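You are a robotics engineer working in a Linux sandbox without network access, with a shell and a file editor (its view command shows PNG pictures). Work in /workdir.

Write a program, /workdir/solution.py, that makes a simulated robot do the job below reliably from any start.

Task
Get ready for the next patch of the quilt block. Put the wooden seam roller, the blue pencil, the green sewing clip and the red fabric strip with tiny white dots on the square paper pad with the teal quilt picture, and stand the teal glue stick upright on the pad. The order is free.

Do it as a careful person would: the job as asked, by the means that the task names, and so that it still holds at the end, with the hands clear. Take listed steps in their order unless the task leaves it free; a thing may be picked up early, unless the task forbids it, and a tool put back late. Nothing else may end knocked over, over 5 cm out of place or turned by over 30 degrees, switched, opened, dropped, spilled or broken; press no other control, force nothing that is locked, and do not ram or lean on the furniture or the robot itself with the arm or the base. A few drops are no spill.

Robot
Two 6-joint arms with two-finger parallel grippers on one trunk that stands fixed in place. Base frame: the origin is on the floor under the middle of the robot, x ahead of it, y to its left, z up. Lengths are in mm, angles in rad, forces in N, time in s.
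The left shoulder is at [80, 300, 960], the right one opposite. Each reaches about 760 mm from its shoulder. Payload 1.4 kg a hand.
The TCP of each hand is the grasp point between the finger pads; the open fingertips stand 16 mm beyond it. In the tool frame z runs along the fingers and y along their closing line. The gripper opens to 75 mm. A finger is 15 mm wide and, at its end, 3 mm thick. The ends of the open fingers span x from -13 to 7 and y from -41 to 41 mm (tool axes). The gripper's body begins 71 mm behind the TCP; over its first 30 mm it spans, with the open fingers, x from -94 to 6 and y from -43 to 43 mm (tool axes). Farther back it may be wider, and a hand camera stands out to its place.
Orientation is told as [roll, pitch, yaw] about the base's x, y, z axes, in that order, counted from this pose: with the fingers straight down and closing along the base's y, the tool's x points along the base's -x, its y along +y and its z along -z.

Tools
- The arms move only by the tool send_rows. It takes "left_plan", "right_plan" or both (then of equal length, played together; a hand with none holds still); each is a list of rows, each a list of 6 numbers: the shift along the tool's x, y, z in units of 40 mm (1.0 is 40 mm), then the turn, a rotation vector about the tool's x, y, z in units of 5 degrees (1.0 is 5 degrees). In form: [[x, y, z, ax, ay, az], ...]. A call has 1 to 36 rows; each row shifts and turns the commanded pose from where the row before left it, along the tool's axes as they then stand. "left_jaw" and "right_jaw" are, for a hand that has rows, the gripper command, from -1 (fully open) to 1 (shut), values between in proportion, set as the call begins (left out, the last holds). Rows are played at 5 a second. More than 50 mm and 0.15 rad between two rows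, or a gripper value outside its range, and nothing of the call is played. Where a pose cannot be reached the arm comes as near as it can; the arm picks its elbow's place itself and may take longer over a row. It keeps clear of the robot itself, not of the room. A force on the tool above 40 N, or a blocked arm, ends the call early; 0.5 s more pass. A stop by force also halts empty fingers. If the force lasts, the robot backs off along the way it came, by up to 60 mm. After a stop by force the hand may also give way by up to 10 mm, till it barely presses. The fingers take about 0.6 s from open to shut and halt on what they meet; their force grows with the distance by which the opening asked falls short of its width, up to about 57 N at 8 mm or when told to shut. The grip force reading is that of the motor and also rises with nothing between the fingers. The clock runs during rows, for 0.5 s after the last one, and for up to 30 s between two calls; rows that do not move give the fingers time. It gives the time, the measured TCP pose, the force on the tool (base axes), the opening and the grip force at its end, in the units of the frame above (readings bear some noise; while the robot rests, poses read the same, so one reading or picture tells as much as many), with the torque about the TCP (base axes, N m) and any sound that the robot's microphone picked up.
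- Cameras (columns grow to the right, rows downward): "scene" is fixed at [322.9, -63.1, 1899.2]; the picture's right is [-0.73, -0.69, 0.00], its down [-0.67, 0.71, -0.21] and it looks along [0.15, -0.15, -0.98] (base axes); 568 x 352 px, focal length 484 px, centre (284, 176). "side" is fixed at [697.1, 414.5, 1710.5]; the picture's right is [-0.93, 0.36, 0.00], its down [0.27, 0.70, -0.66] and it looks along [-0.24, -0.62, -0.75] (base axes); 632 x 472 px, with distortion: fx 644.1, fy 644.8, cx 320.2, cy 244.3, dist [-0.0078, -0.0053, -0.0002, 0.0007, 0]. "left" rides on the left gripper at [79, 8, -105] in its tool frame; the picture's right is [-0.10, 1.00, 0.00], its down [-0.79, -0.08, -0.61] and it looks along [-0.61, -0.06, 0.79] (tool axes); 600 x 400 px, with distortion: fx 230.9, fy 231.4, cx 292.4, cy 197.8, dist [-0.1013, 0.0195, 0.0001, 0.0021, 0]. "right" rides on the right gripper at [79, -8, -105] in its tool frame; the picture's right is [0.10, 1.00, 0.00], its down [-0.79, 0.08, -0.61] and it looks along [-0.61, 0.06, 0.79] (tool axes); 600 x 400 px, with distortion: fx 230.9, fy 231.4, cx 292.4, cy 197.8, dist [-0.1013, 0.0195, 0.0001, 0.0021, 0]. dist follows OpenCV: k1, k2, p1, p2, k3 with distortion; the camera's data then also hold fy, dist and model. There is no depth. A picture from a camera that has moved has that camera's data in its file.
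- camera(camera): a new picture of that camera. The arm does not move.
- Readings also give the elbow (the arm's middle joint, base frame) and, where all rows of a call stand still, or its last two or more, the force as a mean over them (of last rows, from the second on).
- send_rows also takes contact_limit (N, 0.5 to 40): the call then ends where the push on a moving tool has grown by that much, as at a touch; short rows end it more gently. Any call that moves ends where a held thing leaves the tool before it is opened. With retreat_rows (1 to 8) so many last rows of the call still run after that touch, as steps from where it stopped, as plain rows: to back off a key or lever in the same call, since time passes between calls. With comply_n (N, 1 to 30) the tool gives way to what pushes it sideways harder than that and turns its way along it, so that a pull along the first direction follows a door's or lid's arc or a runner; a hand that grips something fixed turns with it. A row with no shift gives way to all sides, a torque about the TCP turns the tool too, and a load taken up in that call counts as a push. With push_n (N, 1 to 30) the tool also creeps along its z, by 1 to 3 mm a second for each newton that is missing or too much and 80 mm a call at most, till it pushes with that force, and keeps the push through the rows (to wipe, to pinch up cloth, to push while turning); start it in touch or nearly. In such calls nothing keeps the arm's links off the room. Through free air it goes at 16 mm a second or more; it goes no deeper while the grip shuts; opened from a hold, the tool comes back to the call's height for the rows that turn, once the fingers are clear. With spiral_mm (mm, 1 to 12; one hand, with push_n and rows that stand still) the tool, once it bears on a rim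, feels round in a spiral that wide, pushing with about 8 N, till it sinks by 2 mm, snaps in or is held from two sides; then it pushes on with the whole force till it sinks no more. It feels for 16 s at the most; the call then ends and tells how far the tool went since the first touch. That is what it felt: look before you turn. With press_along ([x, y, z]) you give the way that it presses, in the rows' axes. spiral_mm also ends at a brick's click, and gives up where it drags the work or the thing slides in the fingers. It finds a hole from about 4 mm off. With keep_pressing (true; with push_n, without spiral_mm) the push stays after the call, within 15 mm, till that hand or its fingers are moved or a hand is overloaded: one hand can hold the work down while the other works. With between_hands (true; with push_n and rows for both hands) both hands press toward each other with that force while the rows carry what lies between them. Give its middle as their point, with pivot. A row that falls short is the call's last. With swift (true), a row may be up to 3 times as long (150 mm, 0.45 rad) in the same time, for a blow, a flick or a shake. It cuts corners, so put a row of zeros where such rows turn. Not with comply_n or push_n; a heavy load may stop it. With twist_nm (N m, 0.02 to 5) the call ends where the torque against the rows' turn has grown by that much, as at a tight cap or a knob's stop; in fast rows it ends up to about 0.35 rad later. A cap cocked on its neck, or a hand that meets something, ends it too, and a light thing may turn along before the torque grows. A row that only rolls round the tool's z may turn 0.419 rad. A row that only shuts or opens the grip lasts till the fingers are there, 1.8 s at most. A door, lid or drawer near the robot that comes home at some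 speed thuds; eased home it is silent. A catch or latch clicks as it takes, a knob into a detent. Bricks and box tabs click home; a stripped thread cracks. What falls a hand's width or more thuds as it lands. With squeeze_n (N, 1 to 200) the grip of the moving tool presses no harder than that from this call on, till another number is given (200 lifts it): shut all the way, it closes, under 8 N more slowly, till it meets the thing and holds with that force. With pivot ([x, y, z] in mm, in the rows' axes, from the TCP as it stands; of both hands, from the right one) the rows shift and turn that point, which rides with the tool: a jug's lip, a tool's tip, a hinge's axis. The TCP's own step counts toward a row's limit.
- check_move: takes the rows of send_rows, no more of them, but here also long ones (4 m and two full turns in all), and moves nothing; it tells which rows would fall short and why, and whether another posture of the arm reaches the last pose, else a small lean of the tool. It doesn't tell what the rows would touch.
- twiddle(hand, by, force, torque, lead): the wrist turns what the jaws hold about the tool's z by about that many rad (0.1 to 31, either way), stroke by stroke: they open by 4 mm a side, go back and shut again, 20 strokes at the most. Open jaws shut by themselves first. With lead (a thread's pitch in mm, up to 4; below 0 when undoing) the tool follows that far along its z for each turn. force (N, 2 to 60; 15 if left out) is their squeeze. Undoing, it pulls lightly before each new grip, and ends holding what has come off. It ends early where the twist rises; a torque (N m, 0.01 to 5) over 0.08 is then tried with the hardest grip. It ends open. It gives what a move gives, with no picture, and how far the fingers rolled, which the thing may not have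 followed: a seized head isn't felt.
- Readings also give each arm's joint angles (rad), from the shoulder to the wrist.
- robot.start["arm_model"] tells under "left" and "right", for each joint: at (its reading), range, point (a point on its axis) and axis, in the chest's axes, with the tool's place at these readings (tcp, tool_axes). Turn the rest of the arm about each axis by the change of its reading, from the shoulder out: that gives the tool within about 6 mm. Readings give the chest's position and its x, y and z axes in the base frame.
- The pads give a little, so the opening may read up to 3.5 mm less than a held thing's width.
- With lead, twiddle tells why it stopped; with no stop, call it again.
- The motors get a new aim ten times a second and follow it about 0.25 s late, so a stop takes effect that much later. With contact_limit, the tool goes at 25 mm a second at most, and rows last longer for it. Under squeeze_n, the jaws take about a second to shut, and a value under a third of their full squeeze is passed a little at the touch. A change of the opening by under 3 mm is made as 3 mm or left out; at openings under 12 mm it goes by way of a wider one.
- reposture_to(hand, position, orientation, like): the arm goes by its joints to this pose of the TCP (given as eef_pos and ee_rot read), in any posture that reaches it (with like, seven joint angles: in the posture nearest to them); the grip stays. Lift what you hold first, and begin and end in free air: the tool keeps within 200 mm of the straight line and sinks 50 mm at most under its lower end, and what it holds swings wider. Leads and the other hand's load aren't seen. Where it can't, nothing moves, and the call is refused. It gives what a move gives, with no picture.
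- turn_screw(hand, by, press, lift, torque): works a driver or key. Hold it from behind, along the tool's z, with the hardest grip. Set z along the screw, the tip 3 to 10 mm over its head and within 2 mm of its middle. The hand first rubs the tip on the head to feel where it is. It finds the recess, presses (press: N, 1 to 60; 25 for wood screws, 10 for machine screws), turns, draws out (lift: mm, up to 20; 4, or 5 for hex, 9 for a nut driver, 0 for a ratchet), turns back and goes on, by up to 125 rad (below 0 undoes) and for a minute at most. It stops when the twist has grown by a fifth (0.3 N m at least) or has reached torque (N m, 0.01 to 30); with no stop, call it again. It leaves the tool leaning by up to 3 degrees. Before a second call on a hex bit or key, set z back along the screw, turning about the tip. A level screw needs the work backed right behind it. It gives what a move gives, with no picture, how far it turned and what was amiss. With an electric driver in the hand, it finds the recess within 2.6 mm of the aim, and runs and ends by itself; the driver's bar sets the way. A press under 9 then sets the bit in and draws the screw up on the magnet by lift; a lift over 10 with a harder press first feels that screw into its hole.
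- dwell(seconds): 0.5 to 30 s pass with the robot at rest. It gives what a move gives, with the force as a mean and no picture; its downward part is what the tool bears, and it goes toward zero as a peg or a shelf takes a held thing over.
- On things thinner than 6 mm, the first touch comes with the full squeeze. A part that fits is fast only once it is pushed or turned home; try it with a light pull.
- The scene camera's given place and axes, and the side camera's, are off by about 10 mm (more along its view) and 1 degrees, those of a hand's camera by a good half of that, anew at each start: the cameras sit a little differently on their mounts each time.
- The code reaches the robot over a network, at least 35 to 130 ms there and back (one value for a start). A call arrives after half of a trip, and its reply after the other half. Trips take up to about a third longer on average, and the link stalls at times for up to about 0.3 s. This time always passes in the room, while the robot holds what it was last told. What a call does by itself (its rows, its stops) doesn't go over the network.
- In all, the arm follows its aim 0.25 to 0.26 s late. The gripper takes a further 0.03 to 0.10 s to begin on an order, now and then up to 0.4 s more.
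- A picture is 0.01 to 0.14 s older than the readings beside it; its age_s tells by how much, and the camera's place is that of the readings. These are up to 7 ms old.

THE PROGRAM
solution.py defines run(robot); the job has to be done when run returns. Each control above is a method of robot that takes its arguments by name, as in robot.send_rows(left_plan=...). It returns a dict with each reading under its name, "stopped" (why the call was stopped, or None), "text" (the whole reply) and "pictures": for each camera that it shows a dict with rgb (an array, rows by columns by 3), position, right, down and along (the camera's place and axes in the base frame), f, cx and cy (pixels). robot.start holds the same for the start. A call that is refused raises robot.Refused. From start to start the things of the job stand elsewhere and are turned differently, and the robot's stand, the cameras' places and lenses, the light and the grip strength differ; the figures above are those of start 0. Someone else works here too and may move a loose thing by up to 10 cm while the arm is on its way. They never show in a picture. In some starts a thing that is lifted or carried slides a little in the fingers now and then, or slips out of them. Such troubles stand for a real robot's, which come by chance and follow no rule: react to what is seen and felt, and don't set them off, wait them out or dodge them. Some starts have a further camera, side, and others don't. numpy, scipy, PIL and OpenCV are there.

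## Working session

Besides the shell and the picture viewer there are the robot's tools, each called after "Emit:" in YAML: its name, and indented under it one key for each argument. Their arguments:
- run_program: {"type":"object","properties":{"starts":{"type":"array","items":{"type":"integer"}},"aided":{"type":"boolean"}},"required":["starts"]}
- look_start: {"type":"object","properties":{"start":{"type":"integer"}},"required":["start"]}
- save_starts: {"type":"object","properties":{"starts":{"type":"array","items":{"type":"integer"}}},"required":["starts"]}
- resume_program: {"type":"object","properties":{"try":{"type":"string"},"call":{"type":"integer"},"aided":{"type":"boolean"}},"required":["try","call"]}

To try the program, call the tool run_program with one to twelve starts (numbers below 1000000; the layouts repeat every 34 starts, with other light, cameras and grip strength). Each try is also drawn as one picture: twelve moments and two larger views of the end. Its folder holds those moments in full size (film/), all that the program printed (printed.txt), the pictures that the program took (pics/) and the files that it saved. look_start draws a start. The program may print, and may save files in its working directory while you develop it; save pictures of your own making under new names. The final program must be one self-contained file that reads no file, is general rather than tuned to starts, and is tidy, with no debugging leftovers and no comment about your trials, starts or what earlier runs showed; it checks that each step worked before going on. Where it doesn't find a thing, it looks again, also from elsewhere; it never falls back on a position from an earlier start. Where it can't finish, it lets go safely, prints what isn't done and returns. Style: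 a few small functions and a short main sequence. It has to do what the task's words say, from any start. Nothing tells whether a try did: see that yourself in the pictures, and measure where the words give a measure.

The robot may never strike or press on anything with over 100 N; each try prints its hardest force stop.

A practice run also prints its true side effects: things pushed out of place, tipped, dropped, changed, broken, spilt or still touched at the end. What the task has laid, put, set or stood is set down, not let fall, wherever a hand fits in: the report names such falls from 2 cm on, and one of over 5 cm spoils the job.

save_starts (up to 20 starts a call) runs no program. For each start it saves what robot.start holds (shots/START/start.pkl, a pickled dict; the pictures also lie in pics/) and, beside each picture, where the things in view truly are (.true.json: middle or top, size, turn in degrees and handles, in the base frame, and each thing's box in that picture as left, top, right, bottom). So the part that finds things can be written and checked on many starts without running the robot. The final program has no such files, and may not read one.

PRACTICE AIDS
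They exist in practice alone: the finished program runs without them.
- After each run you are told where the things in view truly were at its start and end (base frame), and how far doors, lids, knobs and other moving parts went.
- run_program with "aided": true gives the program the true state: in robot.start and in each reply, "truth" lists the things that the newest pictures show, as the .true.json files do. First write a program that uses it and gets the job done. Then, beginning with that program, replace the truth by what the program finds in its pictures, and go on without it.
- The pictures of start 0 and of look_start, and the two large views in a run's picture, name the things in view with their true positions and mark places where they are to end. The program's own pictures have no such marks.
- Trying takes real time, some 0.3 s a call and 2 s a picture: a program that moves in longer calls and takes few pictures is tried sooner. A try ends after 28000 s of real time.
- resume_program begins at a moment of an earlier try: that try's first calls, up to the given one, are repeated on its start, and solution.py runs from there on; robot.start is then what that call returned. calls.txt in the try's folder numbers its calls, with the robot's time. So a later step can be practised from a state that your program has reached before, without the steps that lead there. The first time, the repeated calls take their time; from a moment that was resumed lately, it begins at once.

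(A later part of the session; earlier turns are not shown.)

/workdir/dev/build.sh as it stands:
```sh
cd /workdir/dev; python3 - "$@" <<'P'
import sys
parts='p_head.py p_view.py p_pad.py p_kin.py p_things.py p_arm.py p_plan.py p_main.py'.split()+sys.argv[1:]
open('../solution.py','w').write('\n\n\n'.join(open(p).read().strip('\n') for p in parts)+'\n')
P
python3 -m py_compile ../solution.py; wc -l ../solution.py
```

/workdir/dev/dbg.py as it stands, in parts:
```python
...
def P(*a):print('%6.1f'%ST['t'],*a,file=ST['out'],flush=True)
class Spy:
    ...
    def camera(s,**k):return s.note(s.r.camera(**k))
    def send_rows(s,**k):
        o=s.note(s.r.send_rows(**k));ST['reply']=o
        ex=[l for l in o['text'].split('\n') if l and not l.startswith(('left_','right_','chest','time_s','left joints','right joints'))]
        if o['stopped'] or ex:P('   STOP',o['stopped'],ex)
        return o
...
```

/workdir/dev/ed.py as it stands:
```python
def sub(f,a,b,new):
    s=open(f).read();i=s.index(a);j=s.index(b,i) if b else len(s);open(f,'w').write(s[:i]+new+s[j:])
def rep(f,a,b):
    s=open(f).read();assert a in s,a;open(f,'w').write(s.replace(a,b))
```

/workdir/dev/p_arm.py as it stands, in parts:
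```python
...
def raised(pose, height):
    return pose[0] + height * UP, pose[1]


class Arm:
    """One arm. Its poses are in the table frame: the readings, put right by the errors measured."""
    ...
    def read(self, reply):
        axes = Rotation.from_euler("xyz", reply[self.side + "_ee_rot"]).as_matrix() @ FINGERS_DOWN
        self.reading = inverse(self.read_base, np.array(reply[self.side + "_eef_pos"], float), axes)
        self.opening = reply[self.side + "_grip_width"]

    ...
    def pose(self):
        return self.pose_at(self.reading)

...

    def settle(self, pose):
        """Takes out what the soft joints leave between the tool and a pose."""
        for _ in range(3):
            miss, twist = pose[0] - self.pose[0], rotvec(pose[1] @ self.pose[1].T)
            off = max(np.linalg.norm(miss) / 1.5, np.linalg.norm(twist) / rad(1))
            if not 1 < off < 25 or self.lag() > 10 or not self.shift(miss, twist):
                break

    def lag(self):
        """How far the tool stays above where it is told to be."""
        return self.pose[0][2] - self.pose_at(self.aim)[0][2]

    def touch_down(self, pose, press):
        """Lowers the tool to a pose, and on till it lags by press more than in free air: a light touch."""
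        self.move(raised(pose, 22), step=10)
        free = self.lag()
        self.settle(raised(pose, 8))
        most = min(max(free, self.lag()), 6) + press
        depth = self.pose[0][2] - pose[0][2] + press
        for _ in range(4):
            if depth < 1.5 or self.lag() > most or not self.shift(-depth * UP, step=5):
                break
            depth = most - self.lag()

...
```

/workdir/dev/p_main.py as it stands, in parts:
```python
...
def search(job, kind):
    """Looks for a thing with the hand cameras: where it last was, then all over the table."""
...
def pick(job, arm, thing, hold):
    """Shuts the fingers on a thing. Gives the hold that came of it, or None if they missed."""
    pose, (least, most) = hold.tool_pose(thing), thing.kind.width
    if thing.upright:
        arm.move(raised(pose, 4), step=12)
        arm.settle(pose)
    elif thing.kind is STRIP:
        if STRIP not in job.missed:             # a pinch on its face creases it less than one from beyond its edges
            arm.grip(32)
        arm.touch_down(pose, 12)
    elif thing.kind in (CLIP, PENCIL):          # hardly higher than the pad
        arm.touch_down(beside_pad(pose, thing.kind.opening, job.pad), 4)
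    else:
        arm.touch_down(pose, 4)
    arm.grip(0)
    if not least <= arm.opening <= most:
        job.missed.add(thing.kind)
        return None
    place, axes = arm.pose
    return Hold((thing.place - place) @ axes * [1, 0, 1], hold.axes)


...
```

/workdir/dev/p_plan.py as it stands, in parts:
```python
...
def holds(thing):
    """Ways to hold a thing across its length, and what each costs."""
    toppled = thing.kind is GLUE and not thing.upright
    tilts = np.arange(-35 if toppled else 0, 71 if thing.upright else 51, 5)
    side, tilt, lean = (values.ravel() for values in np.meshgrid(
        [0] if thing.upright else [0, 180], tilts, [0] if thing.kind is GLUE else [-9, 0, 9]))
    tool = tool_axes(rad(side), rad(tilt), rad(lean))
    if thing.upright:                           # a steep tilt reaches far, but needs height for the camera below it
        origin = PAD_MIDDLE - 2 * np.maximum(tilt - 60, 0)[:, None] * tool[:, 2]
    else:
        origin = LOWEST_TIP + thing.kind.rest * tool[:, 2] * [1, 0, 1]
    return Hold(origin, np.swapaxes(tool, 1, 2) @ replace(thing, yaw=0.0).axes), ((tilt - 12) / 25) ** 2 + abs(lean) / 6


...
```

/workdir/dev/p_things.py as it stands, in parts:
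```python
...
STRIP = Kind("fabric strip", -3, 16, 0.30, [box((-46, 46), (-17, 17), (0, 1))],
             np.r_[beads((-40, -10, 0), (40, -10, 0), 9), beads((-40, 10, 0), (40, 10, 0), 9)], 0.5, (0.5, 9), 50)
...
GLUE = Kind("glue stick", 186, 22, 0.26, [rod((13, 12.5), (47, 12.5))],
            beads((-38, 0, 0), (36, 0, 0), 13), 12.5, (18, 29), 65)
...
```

```bash
cd /workdir/dev; python3 - <<'P'
import glob,re
rows=[]
for f in sorted(glob.glob('../runs/0[12]*/dbg.txt')):
    if int(f.split('/')[2][:3])<14:continue
    cur=None
    for l in open(f):
        if 'PLAN' in l and 'NO PLAN' not in l:cur=re.search(r'glue stick (\w+) tilt (\S+) lean (\S+) skew (\S+) (\[.*?\])',l)
        elif cur and 'pick w' in l:
            m=re.search(r'\[(.*)\]',l)
            v=[float(x) for x in m.group(1).split()] if m else None
            rows.append((f.split('/')[2],cur.group(2),cur.group(5),v));cur=None
print(len(rows))
for r in rows:
    if not r[3] or max(map(abs,r[3]))>2.5:print(*r)
P
cat > /tmp/a.py <<'P'
import sys;sys.path.insert(0,'/workdir/dev')
P
grep -n "" ../runs/028_start28/calls.txt | sed -n '128,146p' | cut -c1-220
```

```text
58
014_start0 40 [ 514.6 -100.9] [5.6, 0.0, -2.3]
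014_start16 45 [610. -22.] [4.9, -0.0, 3.3]
014_start16 25 [428.7  18.6] [4.1, -0.0, 0.5]
014_start7 30 [587.1 276. ] [2.7, -0.0, 3.9]
015_start35 35 [601. 215.] [2.9, -0.0, 2.0]
015_start35 35 [605.  200.3] [4.4, -0.0, 1.6]
015_start40 40 [610. 107.] [-3.9, 0.0, -3.6]
015_start42 45 [604. -72.] [-3.1, 0.0, 0.4]
015_start47 40 [609.  98.] [-3.7, 0.0, -3.0]
016_start38 45 [604. 118.] [3.4, 0.0, 2.3]
018_start53 35 [608. 230.] [3.4, 0.0, 1.2]
019_start80 35 [ 609.9 -123.8] [4.2, 0.0, 2.7]
019_start80 -30 [347.7 147.3] [-4.9, 0.0, 4.2]
028_start130 70 [672. -40.] [14.2, 0.0, 5.5]
028_start28 70 [638. -22.] [14.0, 0.0, 4.9]
028_start62 70 [645. -28.] [12.9, -0.0, 5.3]
128:128 280.2 s camera
129:129 281.3 s send_rows
130:130 282.7 s send_rows
131:131 284.5 s send_rows
132:132 286.9 s send_rows
133:133 289.9 s send_rows
134:134 291.7 s send_rows
135:135 293.4 s send_rows
136:136 293.4 s camera
137:137 300.1 s send_rows
138:138 300.2 s camera
139:139 306.1 s send_rows
140:140 311.5 s send_rows
141:141 311.6 s camera
142:142 313.7 s send_rows
143:143 313.8 s camera
144:144 316.4 s send_rows
145:145 318.6 s send_rows
146:146 321.4 s send_rows
```

```bash
cd /workdir; cat > solution.py <<'P'
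import numpy as np
from scipy.spatial.transform import Rotation
def run(robot):
    r=robot.start
    for i in range(5):
        print(r['right_eef_pos'],r['right_force'],r['right_wrist_torque'],np.round(r['right_ee_rot'],3),r.get('stopped'))
        ax=Rotation.from_euler('xyz',r['right_ee_rot']).as_matrix()@np.diag([-1,1,-1.])
        d=np.array([0,0,-5.])@ax/40
        r=robot.send_rows(right_plan=[[*d,0,0,0],[0]*6,[0]*6])
    robot.camera(camera='side');robot.camera(camera='right')
P
```

```text
(no output)
```

Emit:
resume_program:
  try: "028_start28"
  call: 144
  aided: true

```text
start 28: the program ran to its end; ended at 323 s after 7 calls; force stops 0; side effects: none; picture: runs/029_start28/film.png
truly, at the start (base frame, mm): dotted fabric strip middle [589.0, -176.0, 902.0], its own corners [[540.0, -152.0, 900.0], [546.0, -188.0, 900.0], [638.0, -198.0, 900.0], [632.0, -161.0, 900.0]], 100% lying open; foundation paper pad middle [508.0, 15.0, 903.0], turned 90.0 degrees; seam roller middle [549.0, 197.0, 911.0], turned -69.0 degrees; pencil middle [467.0, -321.0, 904.0], turned -65.0 degrees; glue stick middle [660.0, -30.0, 942.0], turned -90.0 degrees; green clip jaw middle [413.0, -204.0, 908.0], turned to -0.0 degrees (shut 0.0, open 36.0); seam roller wheel middle [571.0, 139.0, 915.0], turned to 9.5 degrees (shut 0.0, open 360.0); iron cord middle [669.0, 465.0, 921.0]; seam allowance ruler middle [723.0, -345.0, 904.0], turned -4.0 degrees; dark striped fabric strip middle [733.0, -251.0, 903.0], its own corners [[666.0, -217.0, 903.0], [665.0, -254.0, 903.0], [800.0, -282.0, 904.0], [801.0, -245.0, 904.0]], 100% lying open; dark leafy fabric strip middle [734.0, -256.0, 905.0], its own corners [[668.0, -221.0, 904.0], [666.0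, -257.0, 903.0], [800.0, -288.0, 903.0], [802.0, -252.0, 905.0]], 100% lying open; pale dotted fabric strip middle [733.0, -167.0, 903.0], its own corners [[680.0, -133.0, 903.0], [678.0, -170.0, 903.0], [787.0, -198.0, 903.0], [788.0, -161.0, 903.0]], 100% lying open
truly, at the end (base frame, mm): dotted fabric strip middle [539.0, -25.0, 909.0], its own corners [[488.0, -20.0, 907.0], [504.0, -52.0, 907.0], [590.0, -29.0, 907.0], [572.0, 5.0, 907.0]], 100% lying open; foundation paper pad middle [508.0, 21.0, 903.0], turned 90.0 degrees; seam roller middle [508.0, 67.0, 918.0], turned -2.0 degrees; pencil middle [499.0, 24.0, 911.0], turned -1.0 degrees; sewing clip middle [461.0, -2.0, 911.0], turned 15.0 degrees; glue stick middle [660.0, -30.0, 942.0], turned -90.0 degrees; glue stick cap middle [660.0, -30.0, 982.0], turned -90.0 degrees; seam roller wheel middle [570.0, 65.0, 922.0], turned to 18.1 degrees (shut 0.0, open 360.0); pale dotted fabric strip middle [733.0, -167.0, 903.0], its own corners [[680.0, -133.0, 903.0], [678.0, -170.0, 903.0], [787.0, -198.0, 903.0], [788.0, -161.0, 903.0]], 100% lying open; pale flowered fabric strip middle [735.0, -171.0, 904.0], its own corners [[678.0, -144.0, 904.0], [681.0, -181.0, 903.0], [792.0, -195.0, 903.0], [789.0, -158.0, 903.0]], 100% lying open; plain fabric strip middle [736.0, -175.0, 905.0], its own corners [[678.0, -151.0, 907.0], [682.0, -186.0, 903.0], [794.0, -198.0, 903.0], [790.0, -161.0, 904.0]], 100% lying open; green clip jaw middle [462.0, -2.0, 915.0], turned to -0.0 degrees (shut 0.0, open 36.0); iron heat dial middle [814.0, 63.0, 1073.0], turned to 0.0 degrees (shut 0.0, open 210.0); dark striped fabric strip middle [733.0, -251.0, 903.0], its own corners [[666.0, -217.0, 903.0], [665.0,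 -254.0, 903.0], [800.0, -282.0, 904.0], [801.0, -245.0, 904.0]], 100% lying open; dark leafy fabric strip middle [734.0, -256.0, 905.0], its own corners [[668.0, -221.0, 904.0], [666.0, -257.0, 903.0], [800.0, -288.0, 903.0], [802.0, -252.0, 905.0]], 100% lying open; steam iron middle [891.0, 160.0, 997.0], turned 52.0 degrees
truly, parts that move: green clip jaw turns from 0 (shut) to 36 (open) degrees: -0 at the start, -0 to -0 on the way, -0 at the end; seam roller wheel turns from 0 (shut) to 360 (open) degrees: 9.5 at the start, 9.3 to 18.1 on the way, 18.1 at the end; iron heat dial turns from 0 (shut) to 210 (open) degrees: 0 at the start, 0 to 0 on the way, 0 at the end; iron steam button slides from 0 (shut) to 4 (open) mm: -0 at the start, -0 to -0 on the way, -0 at the end; thread tension dial turns from -90 (shut) to 90 (open) degrees: -0 at the start, -0 to -0 on the way, -0 at the end; bobbin cover slides from 0 (shut) to 45 (open) mm: 0 at the start, 0 to 0 on the way, 0 at the end; presser foot lever turns from 0 (shut) to 50 (open) degrees: 49.4 at the start, 49.4 to 49.4 on the way, 49.4 at the end; presser foot slides from 0 (shut) to 9 (open) mm: 8.9 at the start, 8.9 to 8.9 on the way, 8.9 at the end
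[670.6, -32.1, 968.7] [0.4, -1.4, 2.1] [-0.01, 0.09, 0.02] [ 0.098 -1.152  0.229] None
[670.6, -32.0, 961.1] [0.6, -0.5, 1.4] [0.0, 0.06, 0.01] [ 0.096 -1.149  0.23 ] None
[670.5, -32.5, 957.2] [1.3, 0.1, 1.6] [-0.02, 0.08, 0.05] [ 0.096 -1.149  0.23 ] None
[670.7, -32.5, 952.4] [0.4, -0.2, 1.4] [0.0, 0.1, 0.0] [ 0.096 -1.149  0.23 ] None
[671.3, -31.9, 948.4] [-0.7, 0.3, 1.8] [0.02, 0.09, 0.01] [ 0.096 -1.149  0.23 ] None
```

```bash
cd /workdir/dev; python3 - <<'P'
import glob,re,numpy as np
rows=[]
for f in sorted(glob.glob('../runs/0[12]*/dbg.txt')):
    if int(f.split('/')[2][:3])<16:continue
    cur=None
    for l in open(f):
        if 'PLAN' in l and 'NO PLAN' not in l:cur=re.search(r'PLAN (.*?) (left|right) tilt (\S+) lean (\S+)',l);n=0
        elif cur and 'touch err' in l:
            e,g=[[float(x) for x in s.split()] for s in re.findall(r'\[(.*?)\]',l)]
            w=float(l.split()[-1])
            rows.append((f.split('/')[2],cur.group(1),cur.group(3),cur.group(4),w,e[2],g[2]))
print(len(rows),np.percentile([r[5] for r in rows],[0,5,50,95,99,100]))
for r in rows:
    if r[5]>5.5:print(*r)
P
```

```text
504 [-5.4  -1.9   1.35  8.    9.8  15.4 ]
016_start37 pencil 35 -9 5.2 7.2 9.3
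016_start38 fabric strip 40 0 32.0 6.1 11.0
016_start69 pencil 15 9 28.1 6.9 4.4
018_start35 pencil 15 9 28.1 7.0 7.0
018_start53 sewing clip 30 9 32.6 5.8 6.3
018_start53 pencil 40 -9 28.1 7.4 8.0
018_start75 seam roller 20 0 50.0 7.4 11.3
018_start78 sewing clip 40 9 31.6 6.1 16.9
019_start70 fabric strip 30 0 31.9 8.0 22.8
019_start78 fabric strip 40 -9 32.0 6.1 14.4
019_start80 glue stick -30 0 64.8 5.6 12.4
020_start71 pencil 35 9 27.7 8.6 18.5
020_start71 pencil 15 0 28.5 7.8 10.5
020_start71 pencil 25 -0 27.7 8.3 9.8
020_start71 pencil 25 -0 28.1 8.0 9.5
020_start71 pencil 25 -9 28.5 9.8 19.9
020_start71 pencil 25 0 28.1 8.3 9.4
020_start76 fabric strip 25 0 31.9 6.7 17.2
020_start76 fabric strip 25 0 31.5 7.0 16.3
020_start78 fabric strip 40 -9 32.0 6.5 11.3
020_start80 pencil 10 0 28.1 6.7 8.8
021_start71 sewing clip 10 0 32.4 9.6 23.5
021_start71 sewing clip 10 0 31.6 10.8 10.6
021_start71 sewing clip 10 0 32.8 9.8 21.8
021_start71 sewing clip 10 0 31.6 10.9 10.6
021_start71 sewing clip 10 0 31.6 9.8 22.7
021_start71 sewing clip 10 0 32.4 9.6 22.5
021_start77 pencil 15 -0 28.3 7.2 11.2
021_start77 pencil 15 0 27.7 7.0 8.4
022_start71 sewing clip 10 0 32.4 8.0 15.4
022_start71 pencil 25 0 28.5 8.2 9.8
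022_start74 pencil 25 0 28.2 9.4 13.0
022_start74 pencil 25 0 28.0 8.2 24.3
022_start74 pencil 25 0 27.8 8.8 16.6
022_start77 sewing clip 20 0 31.9 8.8 14.5
022_start77 pencil 15 0 28.3 6.9 10.7
022_start77 pencil 15 0 27.7 6.5 16.3
022_start77 pencil 15 0 28.0 7.1 8.6
022_start77 pencil 15 0 27.7 6.7 16.7
022_start77 pencil 15 0 28.3 7.2 8.6
022_start79 pencil 25 0 28.2 8.2 8.3
022_start79 pencil 25 0 28.5 7.3 17.5
022_start79 pencil 25 0 28.2 8.0 11.3
022_start79 pencil 25 0 28.0 7.5 15.8
022_start79 pencil 25 0 27.5 7.9 7.3
022_start79 pencil 25 0 28.0 7.4 16.0
022_start81 pencil 25 0 28.1 8.7 13.5
022_start81 pencil 25 0 28.4 8.3 20.9
022_start81 pencil 25 0 27.9 8.7 11.3
022_start81 pencil 25 0 28.1 8.5 20.1
022_start82 sewing clip 15 0 32.1 15.4 10.3
022_start82 sewing clip 15 0 32.4 6.9 22.1
022_start82 sewing clip 15 0 32.4 7.8 6.9
022_start82 sewing clip 15 0 28.2 5.7 -0.6
022_start82 pencil 20 0 27.9 7.9 7.2
022_start82 pencil 20 -0 27.9 7.0 15.4
022_start82 pencil 20 -0 27.6 8.0 7.5
022_start82 pencil 20 -0 28.2 7.3 14.9
023_start71 sewing clip 10 0 32.4 7.6 16.1
023_start71 pencil 40 0 5.9 6.3 14.6
023_start77 pencil 15 0 28.3 6.8 7.0
023_start77 pencil 15 0 27.7 6.8 7.2
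023_start79 sewing clip 15 0 32.2 7.2 15.2
026_start28 sewing clip 30 0 11.1 13.2 10.0
026_start31 pencil 40 9 28.4 6.6 7.2
028_start130 fabric strip 35 0 31.8 6.4 24.1
028_start130 pencil 40 9 5.2 10.4 10.0
028_start96 fabric strip 35 0 1.6 9.2 10.4
```

```bash
cd /workdir/dev; export OMP_NUM_THREADS=1 OPENBLAS_NUM_THREADS=1; python3 - <<'P'
from ed import *
rep('p_arm.py','''    def settle(self, pose):
        """Takes out what the soft joints leave between the tool and a pose."""
''','''    def settle(self, pose, most_lag):
        """Takes out what the soft joints leave between the tool and a pose, unless something holds the tool up."""
''')
rep('p_arm.py','self.lag() > 10 or','self.lag() > most_lag or')
rep('p_arm.py','''        free = self.lag()
        self.settle(raised(pose, 8))
        most = min(max(free, self.lag()), 6) + press
''','''        free = min(self.lag(), 15)
        self.settle(raised(pose, 8), max(free + 4, 10))
        most = max(free, min(self.lag(), 6)) + press
''')
rep('p_main.py','arm.settle(pose)','arm.settle(pose, 20)')
rep('p_plan.py','''    side, tilt, lean = (values.ravel() for values in np.meshgrid(
        [0] if thing.upright else [0, 180], tilts, [0] if thing.kind is GLUE else [-9, 0, 9]))
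''','''    leans = [0] if thing.kind in (GLUE, STRIP) else [-9, 0, 9]
    side, tilt, lean = (values.ravel() for values in np.meshgrid([0] if thing.upright else [0, 180], tilts, leans))
''')
s=open('dbg.py').read()
if '_st=Arm.settle' not in s:
  open('dbg.py','w').write(s+'''_st=Arm.settle
def _s(s,pose,m):
    a=s.lag();_st(s,pose,m);P('  settle lag %.1f -> %.1f off'%(a,s.lag()),s.pose[0]-pose[0])
Arm.settle=_s
''')
P
(timeout 560 python3 tplan2.py "[0,1,2]" > o1.txt &  timeout 560 python3 tplan2.py "[3,4,5]" > o2.txt; wait); cat o1.txt o2.txt; python3 tplan2.py "[0,1,2]" "[32,31]"
```

```text
side [ 8.61  9.88 10.71 11.51 13.69 15.34]
hand [ 5.27  5.7   6.89  7.55  9.47 13.14]
pick [ 7.18  7.57 12.93 18.51 37.75 47.  ]
margin [ 5.86  6.    7.72  9.   14.47 16.  ]
n [5. 5. 5. 5. 5. 5.]
tilt [35. 40. 45. 45. 55. 60.]
noplan [0. 0. 0. 0. 0. 0.]
t [1.35 1.42 1.56 1.66 1.85 2.  ]
side [ 6.25  8.65 10.47 11.22 13.17 14.93]
hand [ 4.05  5.69  6.65  7.53 10.75 13.47]
pick [ 7.18  7.74 13.28 19.77 37.75 48.23]
margin [ 5.5   6.    7.55  9.   13.26 15.87]
n [5. 5. 5. 5. 5. 5.]
tilt [35. 40. 45. 45. 55. 60.]
noplan [0. 0. 0. 0. 0. 0.]
t [1.34 1.42 1.53 1.6  1.87 1.96]
0 32  | str r t40 m 10 s 34 g 31 p 14 | cli l t40 m 23 s 15 g 26 p 10 | pen r t40 m 20 s 12 g 16 p 94 | rol l t20 m 14 s 11 g  8 p 99 | sti l t55 m 24 s 20 g 30 p 15 1.6s
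0 31  | str l t40 m 14 s 99 g 99 p 18 | cli r t20 m 16 s 12 g 11 p 61 | pen l t40 m 12 s 15 g  8 p 99 | rol l t15 m 18 s 18 g  9 p 96 | sti l t45 m 28 s 14 g 29 p 39 1.8s
1 32  | str r t40 m 14 s 81 g 97 p 14 | cli l t40 m 29 s 25 g  8 p 10 | pen r t40 m  9 s 22 g  7 p 99 | rol l t20 m 18 s 15 g 15 p 99 | sti l t55 m 28 s 16 g 18 p 12 1.5s
1 31  | str r t40 m 24 s 99 g 99 p 18 | cli r t25 m 16 s 12 g 16 p 51 | pen r t40 m 17 s 14 g  7 p 99 | rol l t15 m  8 s 10 g  8 p 69 | sti l t45 m 21 s 11 g 29 p 39 1.8s
2 32  | str r t40 m 15 s 99 g 94 p 14 | cli l t40 m 18 s 25 g 17 p 10 | pen r t35 m  9 s 12 g 20 p 99 | rol l t20 m  7 s 15 g  6 p 99 | sti l t55 m 28 s 16 g 18 p 12 1.5s
2 31  | str r t40 m 16 s 99 g 99 p 18 | cli r t25 m 22 s 11 g 20 p 51 | pen r t40 m 17 s 13 g  7 p 99 | rol l t20 m 14 s 12 g  8 p 78 | sti l t45 m 25 s 12 g 26 p 37 1.7s
side [ 9.85 10.11 10.94 11.41 14.61 15.34]
hand [6.25 6.41 6.95 7.15 7.77 7.78]
pick [10.21 10.21 10.21 13.99 17.78 17.78]
margin [ 7.5   7.55  8.03  9.5  13.42 13.96]
n [5. 5. 5. 5. 5. 5.]
tilt [45. 45. 45. 50. 55. 55.]
noplan [0. 0. 0. 0. 0. 0.]
t [1.5  1.51 1.57 1.64 1.81 1.81]
```

```bash
cd /workdir/dev; sh build.sh dbg.py
```

```text
1293 ../solution.py
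```

Emit:
run_program:
  starts: [28,62,130,66,164,97]
  aided: true

```text
start 28: the program ran to its end; ended at 530 s after 240 calls; force stops 0; side effects: none; picture: runs/030_start28/film.png
truly, at the start (base frame, mm): dotted fabric strip middle [589.0, -176.0, 902.0], its own corners [[540.0, -152.0, 900.0], [546.0, -188.0, 900.0], [638.0, -198.0, 900.0], [632.0, -161.0, 900.0]], 100% lying open; foundation paper pad middle [508.0, 15.0, 903.0], turned 90.0 degrees; seam roller middle [549.0, 197.0, 911.0], turned -69.0 degrees; pencil middle [467.0, -321.0, 904.0], turned -65.0 degrees; glue stick middle [660.0, -30.0, 942.0], turned -90.0 degrees; green clip jaw middle [413.0, -204.0, 908.0], turned to -0.0 degrees (shut 0.0, open 36.0); seam roller wheel middle [571.0, 139.0, 915.0], turned to 9.5 degrees (shut 0.0, open 360.0); iron cord middle [669.0, 465.0, 921.0]; seam allowance ruler middle [723.0, -345.0, 904.0], turned -4.0 degrees; dark striped fabric strip middle [733.0, -251.0, 903.0], its own corners [[666.0, -217.0, 903.0], [665.0, -254.0, 903.0], [800.0, -282.0, 904.0], [801.0, -245.0, 904.0]], 100% lying open; dark leafy fabric strip middle [734.0, -256.0, 905.0], its own corners [[668.0, -221.0, 904.0], [666.0, -257.0, 903.0], [800.0, -288.0, 903.0], [802.0, -252.0, 905.0]], 100% lying open; pale dotted fabric strip middle [733.0, -167.0, 903.0], its own corners [[680.0, -133.0, 903.0], [678.0, -170.0, 903.0], [787.0, -198.0, 903.0], [788.0, -161.0, 903.0]], 100% lying open
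truly, at the end (base frame, mm): dotted fabric strip middle [459.0, 14.0, 915.0], its own corners [[439.0, -33.0, 908.0], [464.0, -26.0, 907.0], [480.0, 61.0, 912.0], [456.0, 55.0, 907.0]], 60% lying open; foundation paper pad middle [510.0, 10.0, 903.0], turned 91.0 degrees; seam roller middle [539.0, 26.0, 918.0], turned -84.0 degrees; pencil middle [507.0, -62.0, 911.0], turned 5.0 degrees; sewing clip middle [514.0, -22.0, 911.0], turned 45.0 degrees; glue stick middle [500.0, 8.0, 947.0], turned -88.0 degrees
truly, parts that move: green clip jaw turns from 0 (shut) to 36 (open) degrees: -0 at the start, -0 to -0 on the way, -0 at the end; seam roller wheel turns from 0 (shut) to 360 (open) degrees: 9.5 at the start, -221.1 to 73.7 on the way, -205.5 at the end; iron heat dial turns from 0 (shut) to 210 (open) degrees: 0 at the start, 0 to 0 on the way, 0 at the end; iron steam button slides from 0 (shut) to 4 (open) mm: -0 at the start, -0 to -0 on the way, -0 at the end; thread tension dial turns from -90 (shut) to 90 (open) degrees: -0 at the start, -0 to -0 on the way, -0 at the end; bobbin cover slides from 0 (shut) to 45 (open) mm: 0 at the start, 0 to 0 on the way, 0 at the end; sewing machine power switch turns from -14 (shut) to 14 (open) degrees: 14 at the start, 14 to 14 on the way, 14 at the end; iron spray button slides from 0 (shut) to 4 (open) mm: -0 at the start, -0 to -0 on the way, -0 at the end
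All five things are on the pad.
sim 530 s, real 290 s

start 62: the program ran to its end; ended at 415 s after 183 calls; force stops 0; side effects: none; picture: runs/030_start62/film.png
truly, at the start (base frame, mm): dotted fabric strip middle [589.0, -176.0, 902.0], its own corners [[540.0, -152.0, 900.0], [546.0, -188.0, 900.0], [638.0, -198.0, 900.0], [632.0, -161.0, 900.0]], 100% lying open; foundation paper pad middle [508.0, 15.0, 903.0], turned 90.0 degrees; seam roller middle [549.0, 197.0, 911.0], turned -69.0 degrees; pencil middle [467.0, -321.0, 904.0], turned -65.0 degrees; glue stick middle [660.0, -30.0, 942.0], turned -90.0 degrees; green clip jaw middle [413.0, -204.0, 908.0], turned to -0.0 degrees (shut 0.0, open 36.0); seam roller wheel middle [571.0, 139.0, 915.0], turned to 9.5 degrees (shut 0.0, open 360.0); iron cord middle [669.0, 465.0, 921.0]; seam allowance ruler middle [723.0, -345.0, 904.0], turned -4.0 degrees; dark striped fabric strip middle [733.0, -251.0, 903.0], its own corners [[666.0, -217.0, 903.0], [665.0, -254.0, 903.0], [800.0, -282.0, 904.0], [801.0, -245.0, 904.0]], 100% lying open; dark leafy fabric strip middle [734.0, -256.0, 905.0], its own corners [[668.0, -221.0, 904.0], [666.0, -257.0, 903.0], [800.0, -288.0, 903.0], [802.0, -252.0, 905.0]], 100% lying open
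truly, at the end (base frame, mm): dotted fabric strip middle [478.0, -38.0, 915.0], its own corners [[427.0, -29.0, 907.0], [440.0, -55.0, 907.0], [529.0, -46.0, 912.0], [516.0, -24.0, 907.0]], 69% lying open; foundation paper pad middle [510.0, 13.0, 903.0], turned 90.0 degrees; seam roller middle [514.0, 62.0, 918.0], turned 0.0 degrees; pencil middle [504.0, 19.0, 911.0], turned -10.0 degrees; sewing clip middle [569.0, -37.0, 911.0], turned 15.0 degrees; glue stick middle [450.0, -4.0, 947.0], turned -59.0 degrees
truly, parts that move: green clip jaw turns from 0 (shut) to 36 (open) degrees: -0 at the start, -0 to -0 on the way, -0 at the end; seam roller wheel turns from 0 (shut) to 360 (open) degrees: 9.5 at the start, 9 to 16.8 on the way, 16.8 at the end; iron heat dial turns from 0 (shut) to 210 (open) degrees: 0 at the start, 0 to 0 on the way, 0 at the end; thread tension dial turns from -90 (shut) to 90 (open) degrees: -0 at the start, -0 to -0 on the way, -0 at the end; thread take-up lever turns from 0 (shut) to 48 (open) degrees: 0.2 at the start, 0.2 to 0.2 on the way, 0.2 at the end; bobbin cover slides from 0 (shut) to 45 (open) mm: 0 at the start, 0 to 0 on the way, 0 at the end; sewing machine power switch turns from -14 (shut) to 14 (open) degrees: 14 at the start, 14 to 14 on the way, 14 at the end; iron steam button slides from 0 (shut) to 4 (open) mm: -0 at the start, -0 to -0 on the way, -0 at the end
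All five things are on the pad.
sim 415 s, real 218 s

start 130: the program ran to its end; ended at 387 s after 179 calls; force stops 0; side effects: none; picture: runs/030_start130/film.png
truly, at the start (base frame, mm): dotted fabric strip middle [589.0, -176.0, 902.0], its own corners [[540.0, -152.0, 900.0], [546.0, -188.0, 900.0], [638.0, -198.0, 900.0], [632.0, -161.0, 900.0]], 100% lying open; foundation paper pad middle [508.0, 15.0, 903.0], turned 90.0 degrees; seam roller middle [549.0, 197.0, 911.0], turned -69.0 degrees; pencil middle [467.0, -321.0, 904.0], turned -65.0 degrees; sewing clip middle [413.0, -205.0, 904.0], turned 77.0 degrees; glue stick middle [660.0, -30.0, 942.0], turned -90.0 degrees; green clip jaw middle [413.0, -204.0, 908.0], turned to -0.0 degrees (shut 0.0, open 36.0); seam roller wheel middle [571.0, 139.0, 915.0], turned to 9.5 degrees (shut 0.0, open 360.0); iron cord middle [669.0, 465.0, 921.0]; seam allowance ruler middle [723.0, -345.0, 904.0], turned -4.0 degrees; dark striped fabric strip middle [733.0, -251.0, 903.0], its own corners [[666.0, -217.0, 903.0], [665.0, -254.0, 903.0], [800.0, -282.0, 904.0], [801.0, -245.0, 904.0]], 100% lying open; dark leafy fabric strip middle [734.0, -256.0, 905.0], its own corners [[668.0, -221.0, 904.0], [666.0, -257.0, 903.0], [800.0, -288.0, 903.0], [802.0, -252.0, 905.0]], 100% lying open; pale dotted fabric strip middle [733.0, -167.0, 903.0], its own corners [[680.0, -133.0, 903.0], [678.0, -170.0, 903.0], [787.0, -198.0, 903.0], [788.0, -161.0, 903.0]], 100% lying open
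truly, at the end (base frame, mm): dotted fabric strip middle [541.0, 39.0, 909.0], its own corners [[502.0, 18.0, 907.0], [517.0, 2.0, 909.0], [590.0, 54.0, 907.0], [560.0, 78.0, 908.0]], 100% lying open; foundation paper pad middle [508.0, 16.0, 903.0], turned 90.0 degrees; seam roller middle [455.0, 27.0, 918.0], turned -72.0 degrees; pencil middle [507.0, -46.0, 911.0], turned 15.0 degrees; sewing clip middle [497.0, 70.0, 911.0], turned 15.0 degrees; glue stick middle [568.0, -2.0, 947.0], turned -51.0 degrees
truly, parts that move: green clip jaw turns from 0 (shut) to 36 (open) degrees: -0 at the start, -0 to 0.1 on the way, -0 at the end; seam roller wheel turns from 0 (shut) to 360 (open) degrees: 9.5 at the start, 9.4 to 19.6 on the way, 19.6 at the end; iron heat dial turns from 0 (shut) to 210 (open) degrees: 0 at the start, 0 to 0 on the way, 0 at the end; iron steam button slides from 0 (shut) to 4 (open) mm: -0 at the start, -0 to -0 on the way, -0 at the end; thread tension dial turns from -90 (shut) to 90 (open) degrees: -0 at the start, -0 to -0 on the way, -0 at the end; thread take-up lever turns from 0 (shut) to 48 (open) degrees: 0.2 at the start, 0.2 to 0.2 on the way, 0.2 at the end; bobbin cover slides from 0 (shut) to 45 (open) mm: 0 at the start, 0 to 0 on the way, 0 at the end; presser foot lever turns from 0 (shut) to 50 (open) degrees: 49.4 at the start, 49.4 to 49.4 on the way, 49.4 at the end
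All five things are on the pad.
sim 387 s, real 201 s

start 66: the program ran to its end; ended at 491 s after 238 calls; force stops 0; side effects: none; picture: runs/030_start66/film.png
truly, at the start (base frame, mm): dotted fabric strip middle [589.0, -76.0, 902.0], its own corners [[540.0, -52.0, 900.0], [546.0, -88.0, 900.0], [638.0, -98.0, 900.0], [632.0, -61.0, 900.0]], 100% lying open; foundation paper pad middle [487.0, 107.0, 903.0], turned 91.0 degrees; seam roller middle [488.0, 387.0, 911.0], turned -107.0 degrees; pencil middle [578.0, -190.0, 904.0], turned -73.0 degrees; sewing clip middle [549.0, -24.0, 904.0], turned -52.0 degrees; glue stick middle [660.0, 70.0, 942.0], turned -90.0 degrees; seam roller wheel middle [470.0, 328.0, 915.0], turned to 9.5 degrees (shut 0.0, open 360.0); green clip jaw middle [550.0, -25.0, 908.0], turned to -0.0 degrees (shut 0.0, open 36.0); seam allowance ruler middle [723.0, -245.0, 904.0], turned -4.0 degrees; glue stick cap middle [660.0, 70.0, 982.0], turned -90.0 degrees; spare bobbin middle [678.0, -537.0, 912.0], turned -90.0 degrees
truly, at the end (base frame, mm): dotted fabric strip middle [522.0, 68.0, 914.0], its own corners [[477.0, 44.0, 907.0], [499.0, 34.0, 907.0], [568.0, 90.0, 910.0], [546.0, 100.0, 907.0]], 58% lying open; foundation paper pad middle [488.0, 107.0, 903.0], turned 91.0 degrees; seam roller middle [502.0, 164.0, 918.0], turned -164.0 degrees; pencil middle [482.0, 100.0, 911.0], turned 36.0 degrees; sewing clip middle [452.0, 41.0, 911.0], turned 25.0 degrees; glue stick middle [428.0, 99.0, 947.0], turned -74.0 degrees
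truly, parts that move: seam roller wheel turns from 0 (shut) to 360 (open) degrees: 9.5 at the start, 9.5 to 18.6 on the way, 17.7 at the end; green clip jaw turns from 0 (shut) to 36 (open) degrees: -0 at the start, -0 to -0 on the way, -0 at the end; iron heat dial turns from 0 (shut) to 210 (open) degrees: 0 at the start, 0 to 0 on the way, 0 at the end; iron steam button slides from 0 (shut) to 4 (open) mm: -0 at the start, -0 to -0 on the way, -0 at the end; sewing machine power switch turns from -14 (shut) to 14 (open) degrees: 14 at the start, 14 to 14 on the way, 14 at the end; speed slider slides from 0 (shut) to 40 (open) mm: 0 at the start, 0 to 0 on the way, 0 at the end; stitch length dial turns from -60 (shut) to 60 (open) degrees: -60 at the start, -60 to -60 on the way, -60 at the end; thread tension dial turns from -90 (shut) to 90 (open) degrees: -0 at the start, -0 to -0 on the way, -0 at the end
All five things are on the pad.
sim 491 s, real 259 s

start 164: the program ran to its end; ended at 368 s after 169 calls; force stops 0; side effects: none; picture: runs/030_start164/film.png
truly, at the start (base frame, mm): dotted fabric strip middle [589.0, -176.0, 902.0], its own corners [[540.0, -152.0, 900.0], [546.0, -188.0, 900.0], [638.0, -198.0, 900.0], [632.0, -161.0, 900.0]], 100% lying open; foundation paper pad middle [508.0, 15.0, 903.0], turned 90.0 degrees; seam roller middle [549.0, 197.0, 911.0], turned -69.0 degrees; pencil middle [467.0, -321.0, 904.0], turned -65.0 degrees; glue stick middle [660.0, -30.0, 942.0], turned -90.0 degrees; green clip jaw middle [413.0, -204.0, 908.0], turned to -0.0 degrees (shut 0.0, open 36.0); seam roller wheel middle [571.0, 139.0, 915.0], turned to 9.5 degrees (shut 0.0, open 360.0); iron cord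 middle [669.0, 465.0, 921.0]; seam allowance ruler middle [723.0, -345.0, 904.0], turned -4.0 degrees; dark striped fabric strip middle [733.0, -251.0, 903.0], its own corners [[666.0, -217.0, 903.0], [665.0, -254.0, 903.0], [800.0, -282.0, 904.0], [801.0, -245.0, 904.0]], 100% lying open; dark leafy fabric strip middle [734.0, -256.0, 905.0], its own corners [[668.0, -221.0, 904.0], [666.0, -257.0, 903.0], [800.0, -288.0, 903.0], [802.0, -252.0, 905.0]], 100% lying open; pale dotted fabric strip middle [733.0, -167.0, 903.0], its own corners [[680.0, -133.0, 903.0], [678.0, -170.0, 903.0], [787.0, -198.0, 903.0], [788.0, -161.0, 903.0]], 100% lying open
truly, at the end (base frame, mm): dotted fabric strip middle [489.0, 23.0, 910.0], its own corners [[444.0, 50.0, 907.0], [445.0, 15.0, 907.0], [535.0, -3.0, 907.0], [531.0, 33.0, 907.0]], 100% lying open; foundation paper pad middle [512.0, 15.0, 903.0], turned 91.0 degrees; seam roller middle [526.0, 72.0, 918.0], turned -1.0 degrees; pencil middle [513.0, -41.0, 911.0], turned 15.0 degrees; sewing clip middle [455.0, -19.0, 911.0], turned 75.0 degrees; glue stick middle [565.0, 6.0, 947.0], turned -49.0 degrees
truly, parts that move: green clip jaw turns from 0 (shut) to 36 (open) degrees: -0 at the start, -0 to -0 on the way, -0 at the end; seam roller wheel turns from 0 (shut) to 360 (open) degrees: 9.5 at the start, 9.3 to 14.9 on the way, 14.9 at the end; iron heat dial turns from 0 (shut) to 210 (open) degrees: 0 at the start, 0 to 0 on the way, 0 at the end; iron steam button slides from 0 (shut) to 4 (open) mm: -0 at the start, -0 to -0 on the way, -0 at the end; thread tension dial turns from -90 (shut) to 90 (open) degrees: -0 at the start, -0 to -0 on the way, -0 at the end; thread take-up lever turns from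 0 (shut) to 48 (open) degrees: 0.2 at the start, 0.2 to 0.2 on the way, 0.2 at the end; bobbin cover slides from 0 (shut) to 45 (open) mm: 0 at the start, 0 to 0 on the way, 0 at the end; presser foot slides from 0 (shut) to 9 (open) mm: 8.9 at the start, 8.9 to 8.9 on the way, 8.9 at the end
All five things are on the pad.
sim 368 s, real 202 s

start 97: the program ran to its end; ended at 379 s after 189 calls; force stops 0; side effects: none; picture: runs/030_start97/film.png
truly, at the start (base frame, mm): dotted fabric strip middle [589.0, -376.0, 902.0], its own corners [[540.0, -352.0, 900.0], [546.0, -388.0, 900.0], [638.0, -398.0, 900.0], [632.0, -361.0, 900.0]], 100% lying open; foundation paper pad middle [475.0, -212.0, 903.0], turned -178.0 degrees; seam roller middle [516.0, 70.0, 911.0], turned -118.0 degrees; pencil middle [452.0, -391.0, 904.0], turned -48.0 degrees; sewing clip middle [539.0, -448.0, 904.0], turned 118.0 degrees; glue stick middle [660.0, -230.0, 942.0], turned -90.0 degrees; green clip jaw middle [538.0, -447.0, 908.0], turned to -0.0 degrees (shut 0.0, open 36.0); seam roller wheel middle [487.0, 15.0, 915.0], turned to 9.5 degrees (shut 0.0, open 360.0); iron cord middle [669.0, 265.0, 921.0]; glue stick cap middle [660.0, -230.0, 982.0], turned -90.0 degrees; pale dotted fabric strip middle [733.0, -367.0, 903.0], its own corners [[680.0, -333.0, 903.0], [678.0, -370.0, 903.0], [787.0, -398.0, 903.0], [788.0, -361.0, 903.0]], 100% lying open; pale flowered fabric strip middle [735.0, -371.0, 904.0], its own corners [[678.0, -344.0, 904.0], [681.0, -381.0, 903.0], [792.0, -395.0, 903.0], [789.0, -358.0, 903.0]], 100% lying open; plain fabric strip middle [736.0, -375.0, 905.0], its own corners [[678.0, -351.0, 907.0], [682.0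, -386.0, 903.0], [794.0, -398.0, 903.0], [790.0, -361.0, 904.0]], 100% lying open
truly, at the end (base frame, mm): dotted fabric strip middle [502.0, -188.0, 909.0], its own corners [[454.0, -165.0, 907.0], [459.0, -200.0, 907.0], [548.0, -212.0, 907.0], [544.0, -175.0, 907.0]], 100% lying open; foundation paper pad middle [475.0, -214.0, 903.0], turned -178.0 degrees; seam roller middle [473.0, -273.0, 918.0], turned 175.0 degrees; pencil middle [471.0, -224.0, 911.0], turned -28.0 degrees; sewing clip middle [426.0, -157.0, 911.0], turned -163.0 degrees; glue stick middle [528.0, -150.0, 947.0], turned -32.0 degrees; seam roller wheel middle [411.0, -267.0, 922.0], turned to -2.9 degrees (shut 0.0, open 360.0)
truly, parts that move: green clip jaw turns from 0 (shut) to 36 (open) degrees: -0 at the start, -0 to 1.3 on the way, -0 at the end; seam roller wheel turns from 0 (shut) to 360 (open) degrees: 9.5 at the start, -4.3 to 9.5 on the way, -2.9 at the end; iron heat dial turns from 0 (shut) to 210 (open) degrees: 0 at the start, 0 to 0 on the way, 0 at the end; thread tension dial turns from -90 (shut) to 90 (open) degrees: -0 at the start, -0 to -0 on the way, -0 at the end; thread take-up lever turns from 0 (shut) to 48 (open) degrees: 0.2 at the start, 0.2 to 0.2 on the way, 0.2 at the end; bobbin cover slides from 0 (shut) to 45 (open) mm: 0 at the start, 0 to 0 on the way, 0 at the end; presser foot slides from 0 (shut) to 9 (open) mm: 8.9 at the start, 8.9 to 8.9 on the way, 8.9 at the end; presser foot lever turns from 0 (shut) to 50 (open) degrees: 49.4 at the start, 49.4 to 49.4 on the way, 49.4 at the end
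All five things are on the pad.
sim 379 s, real 212 s
```

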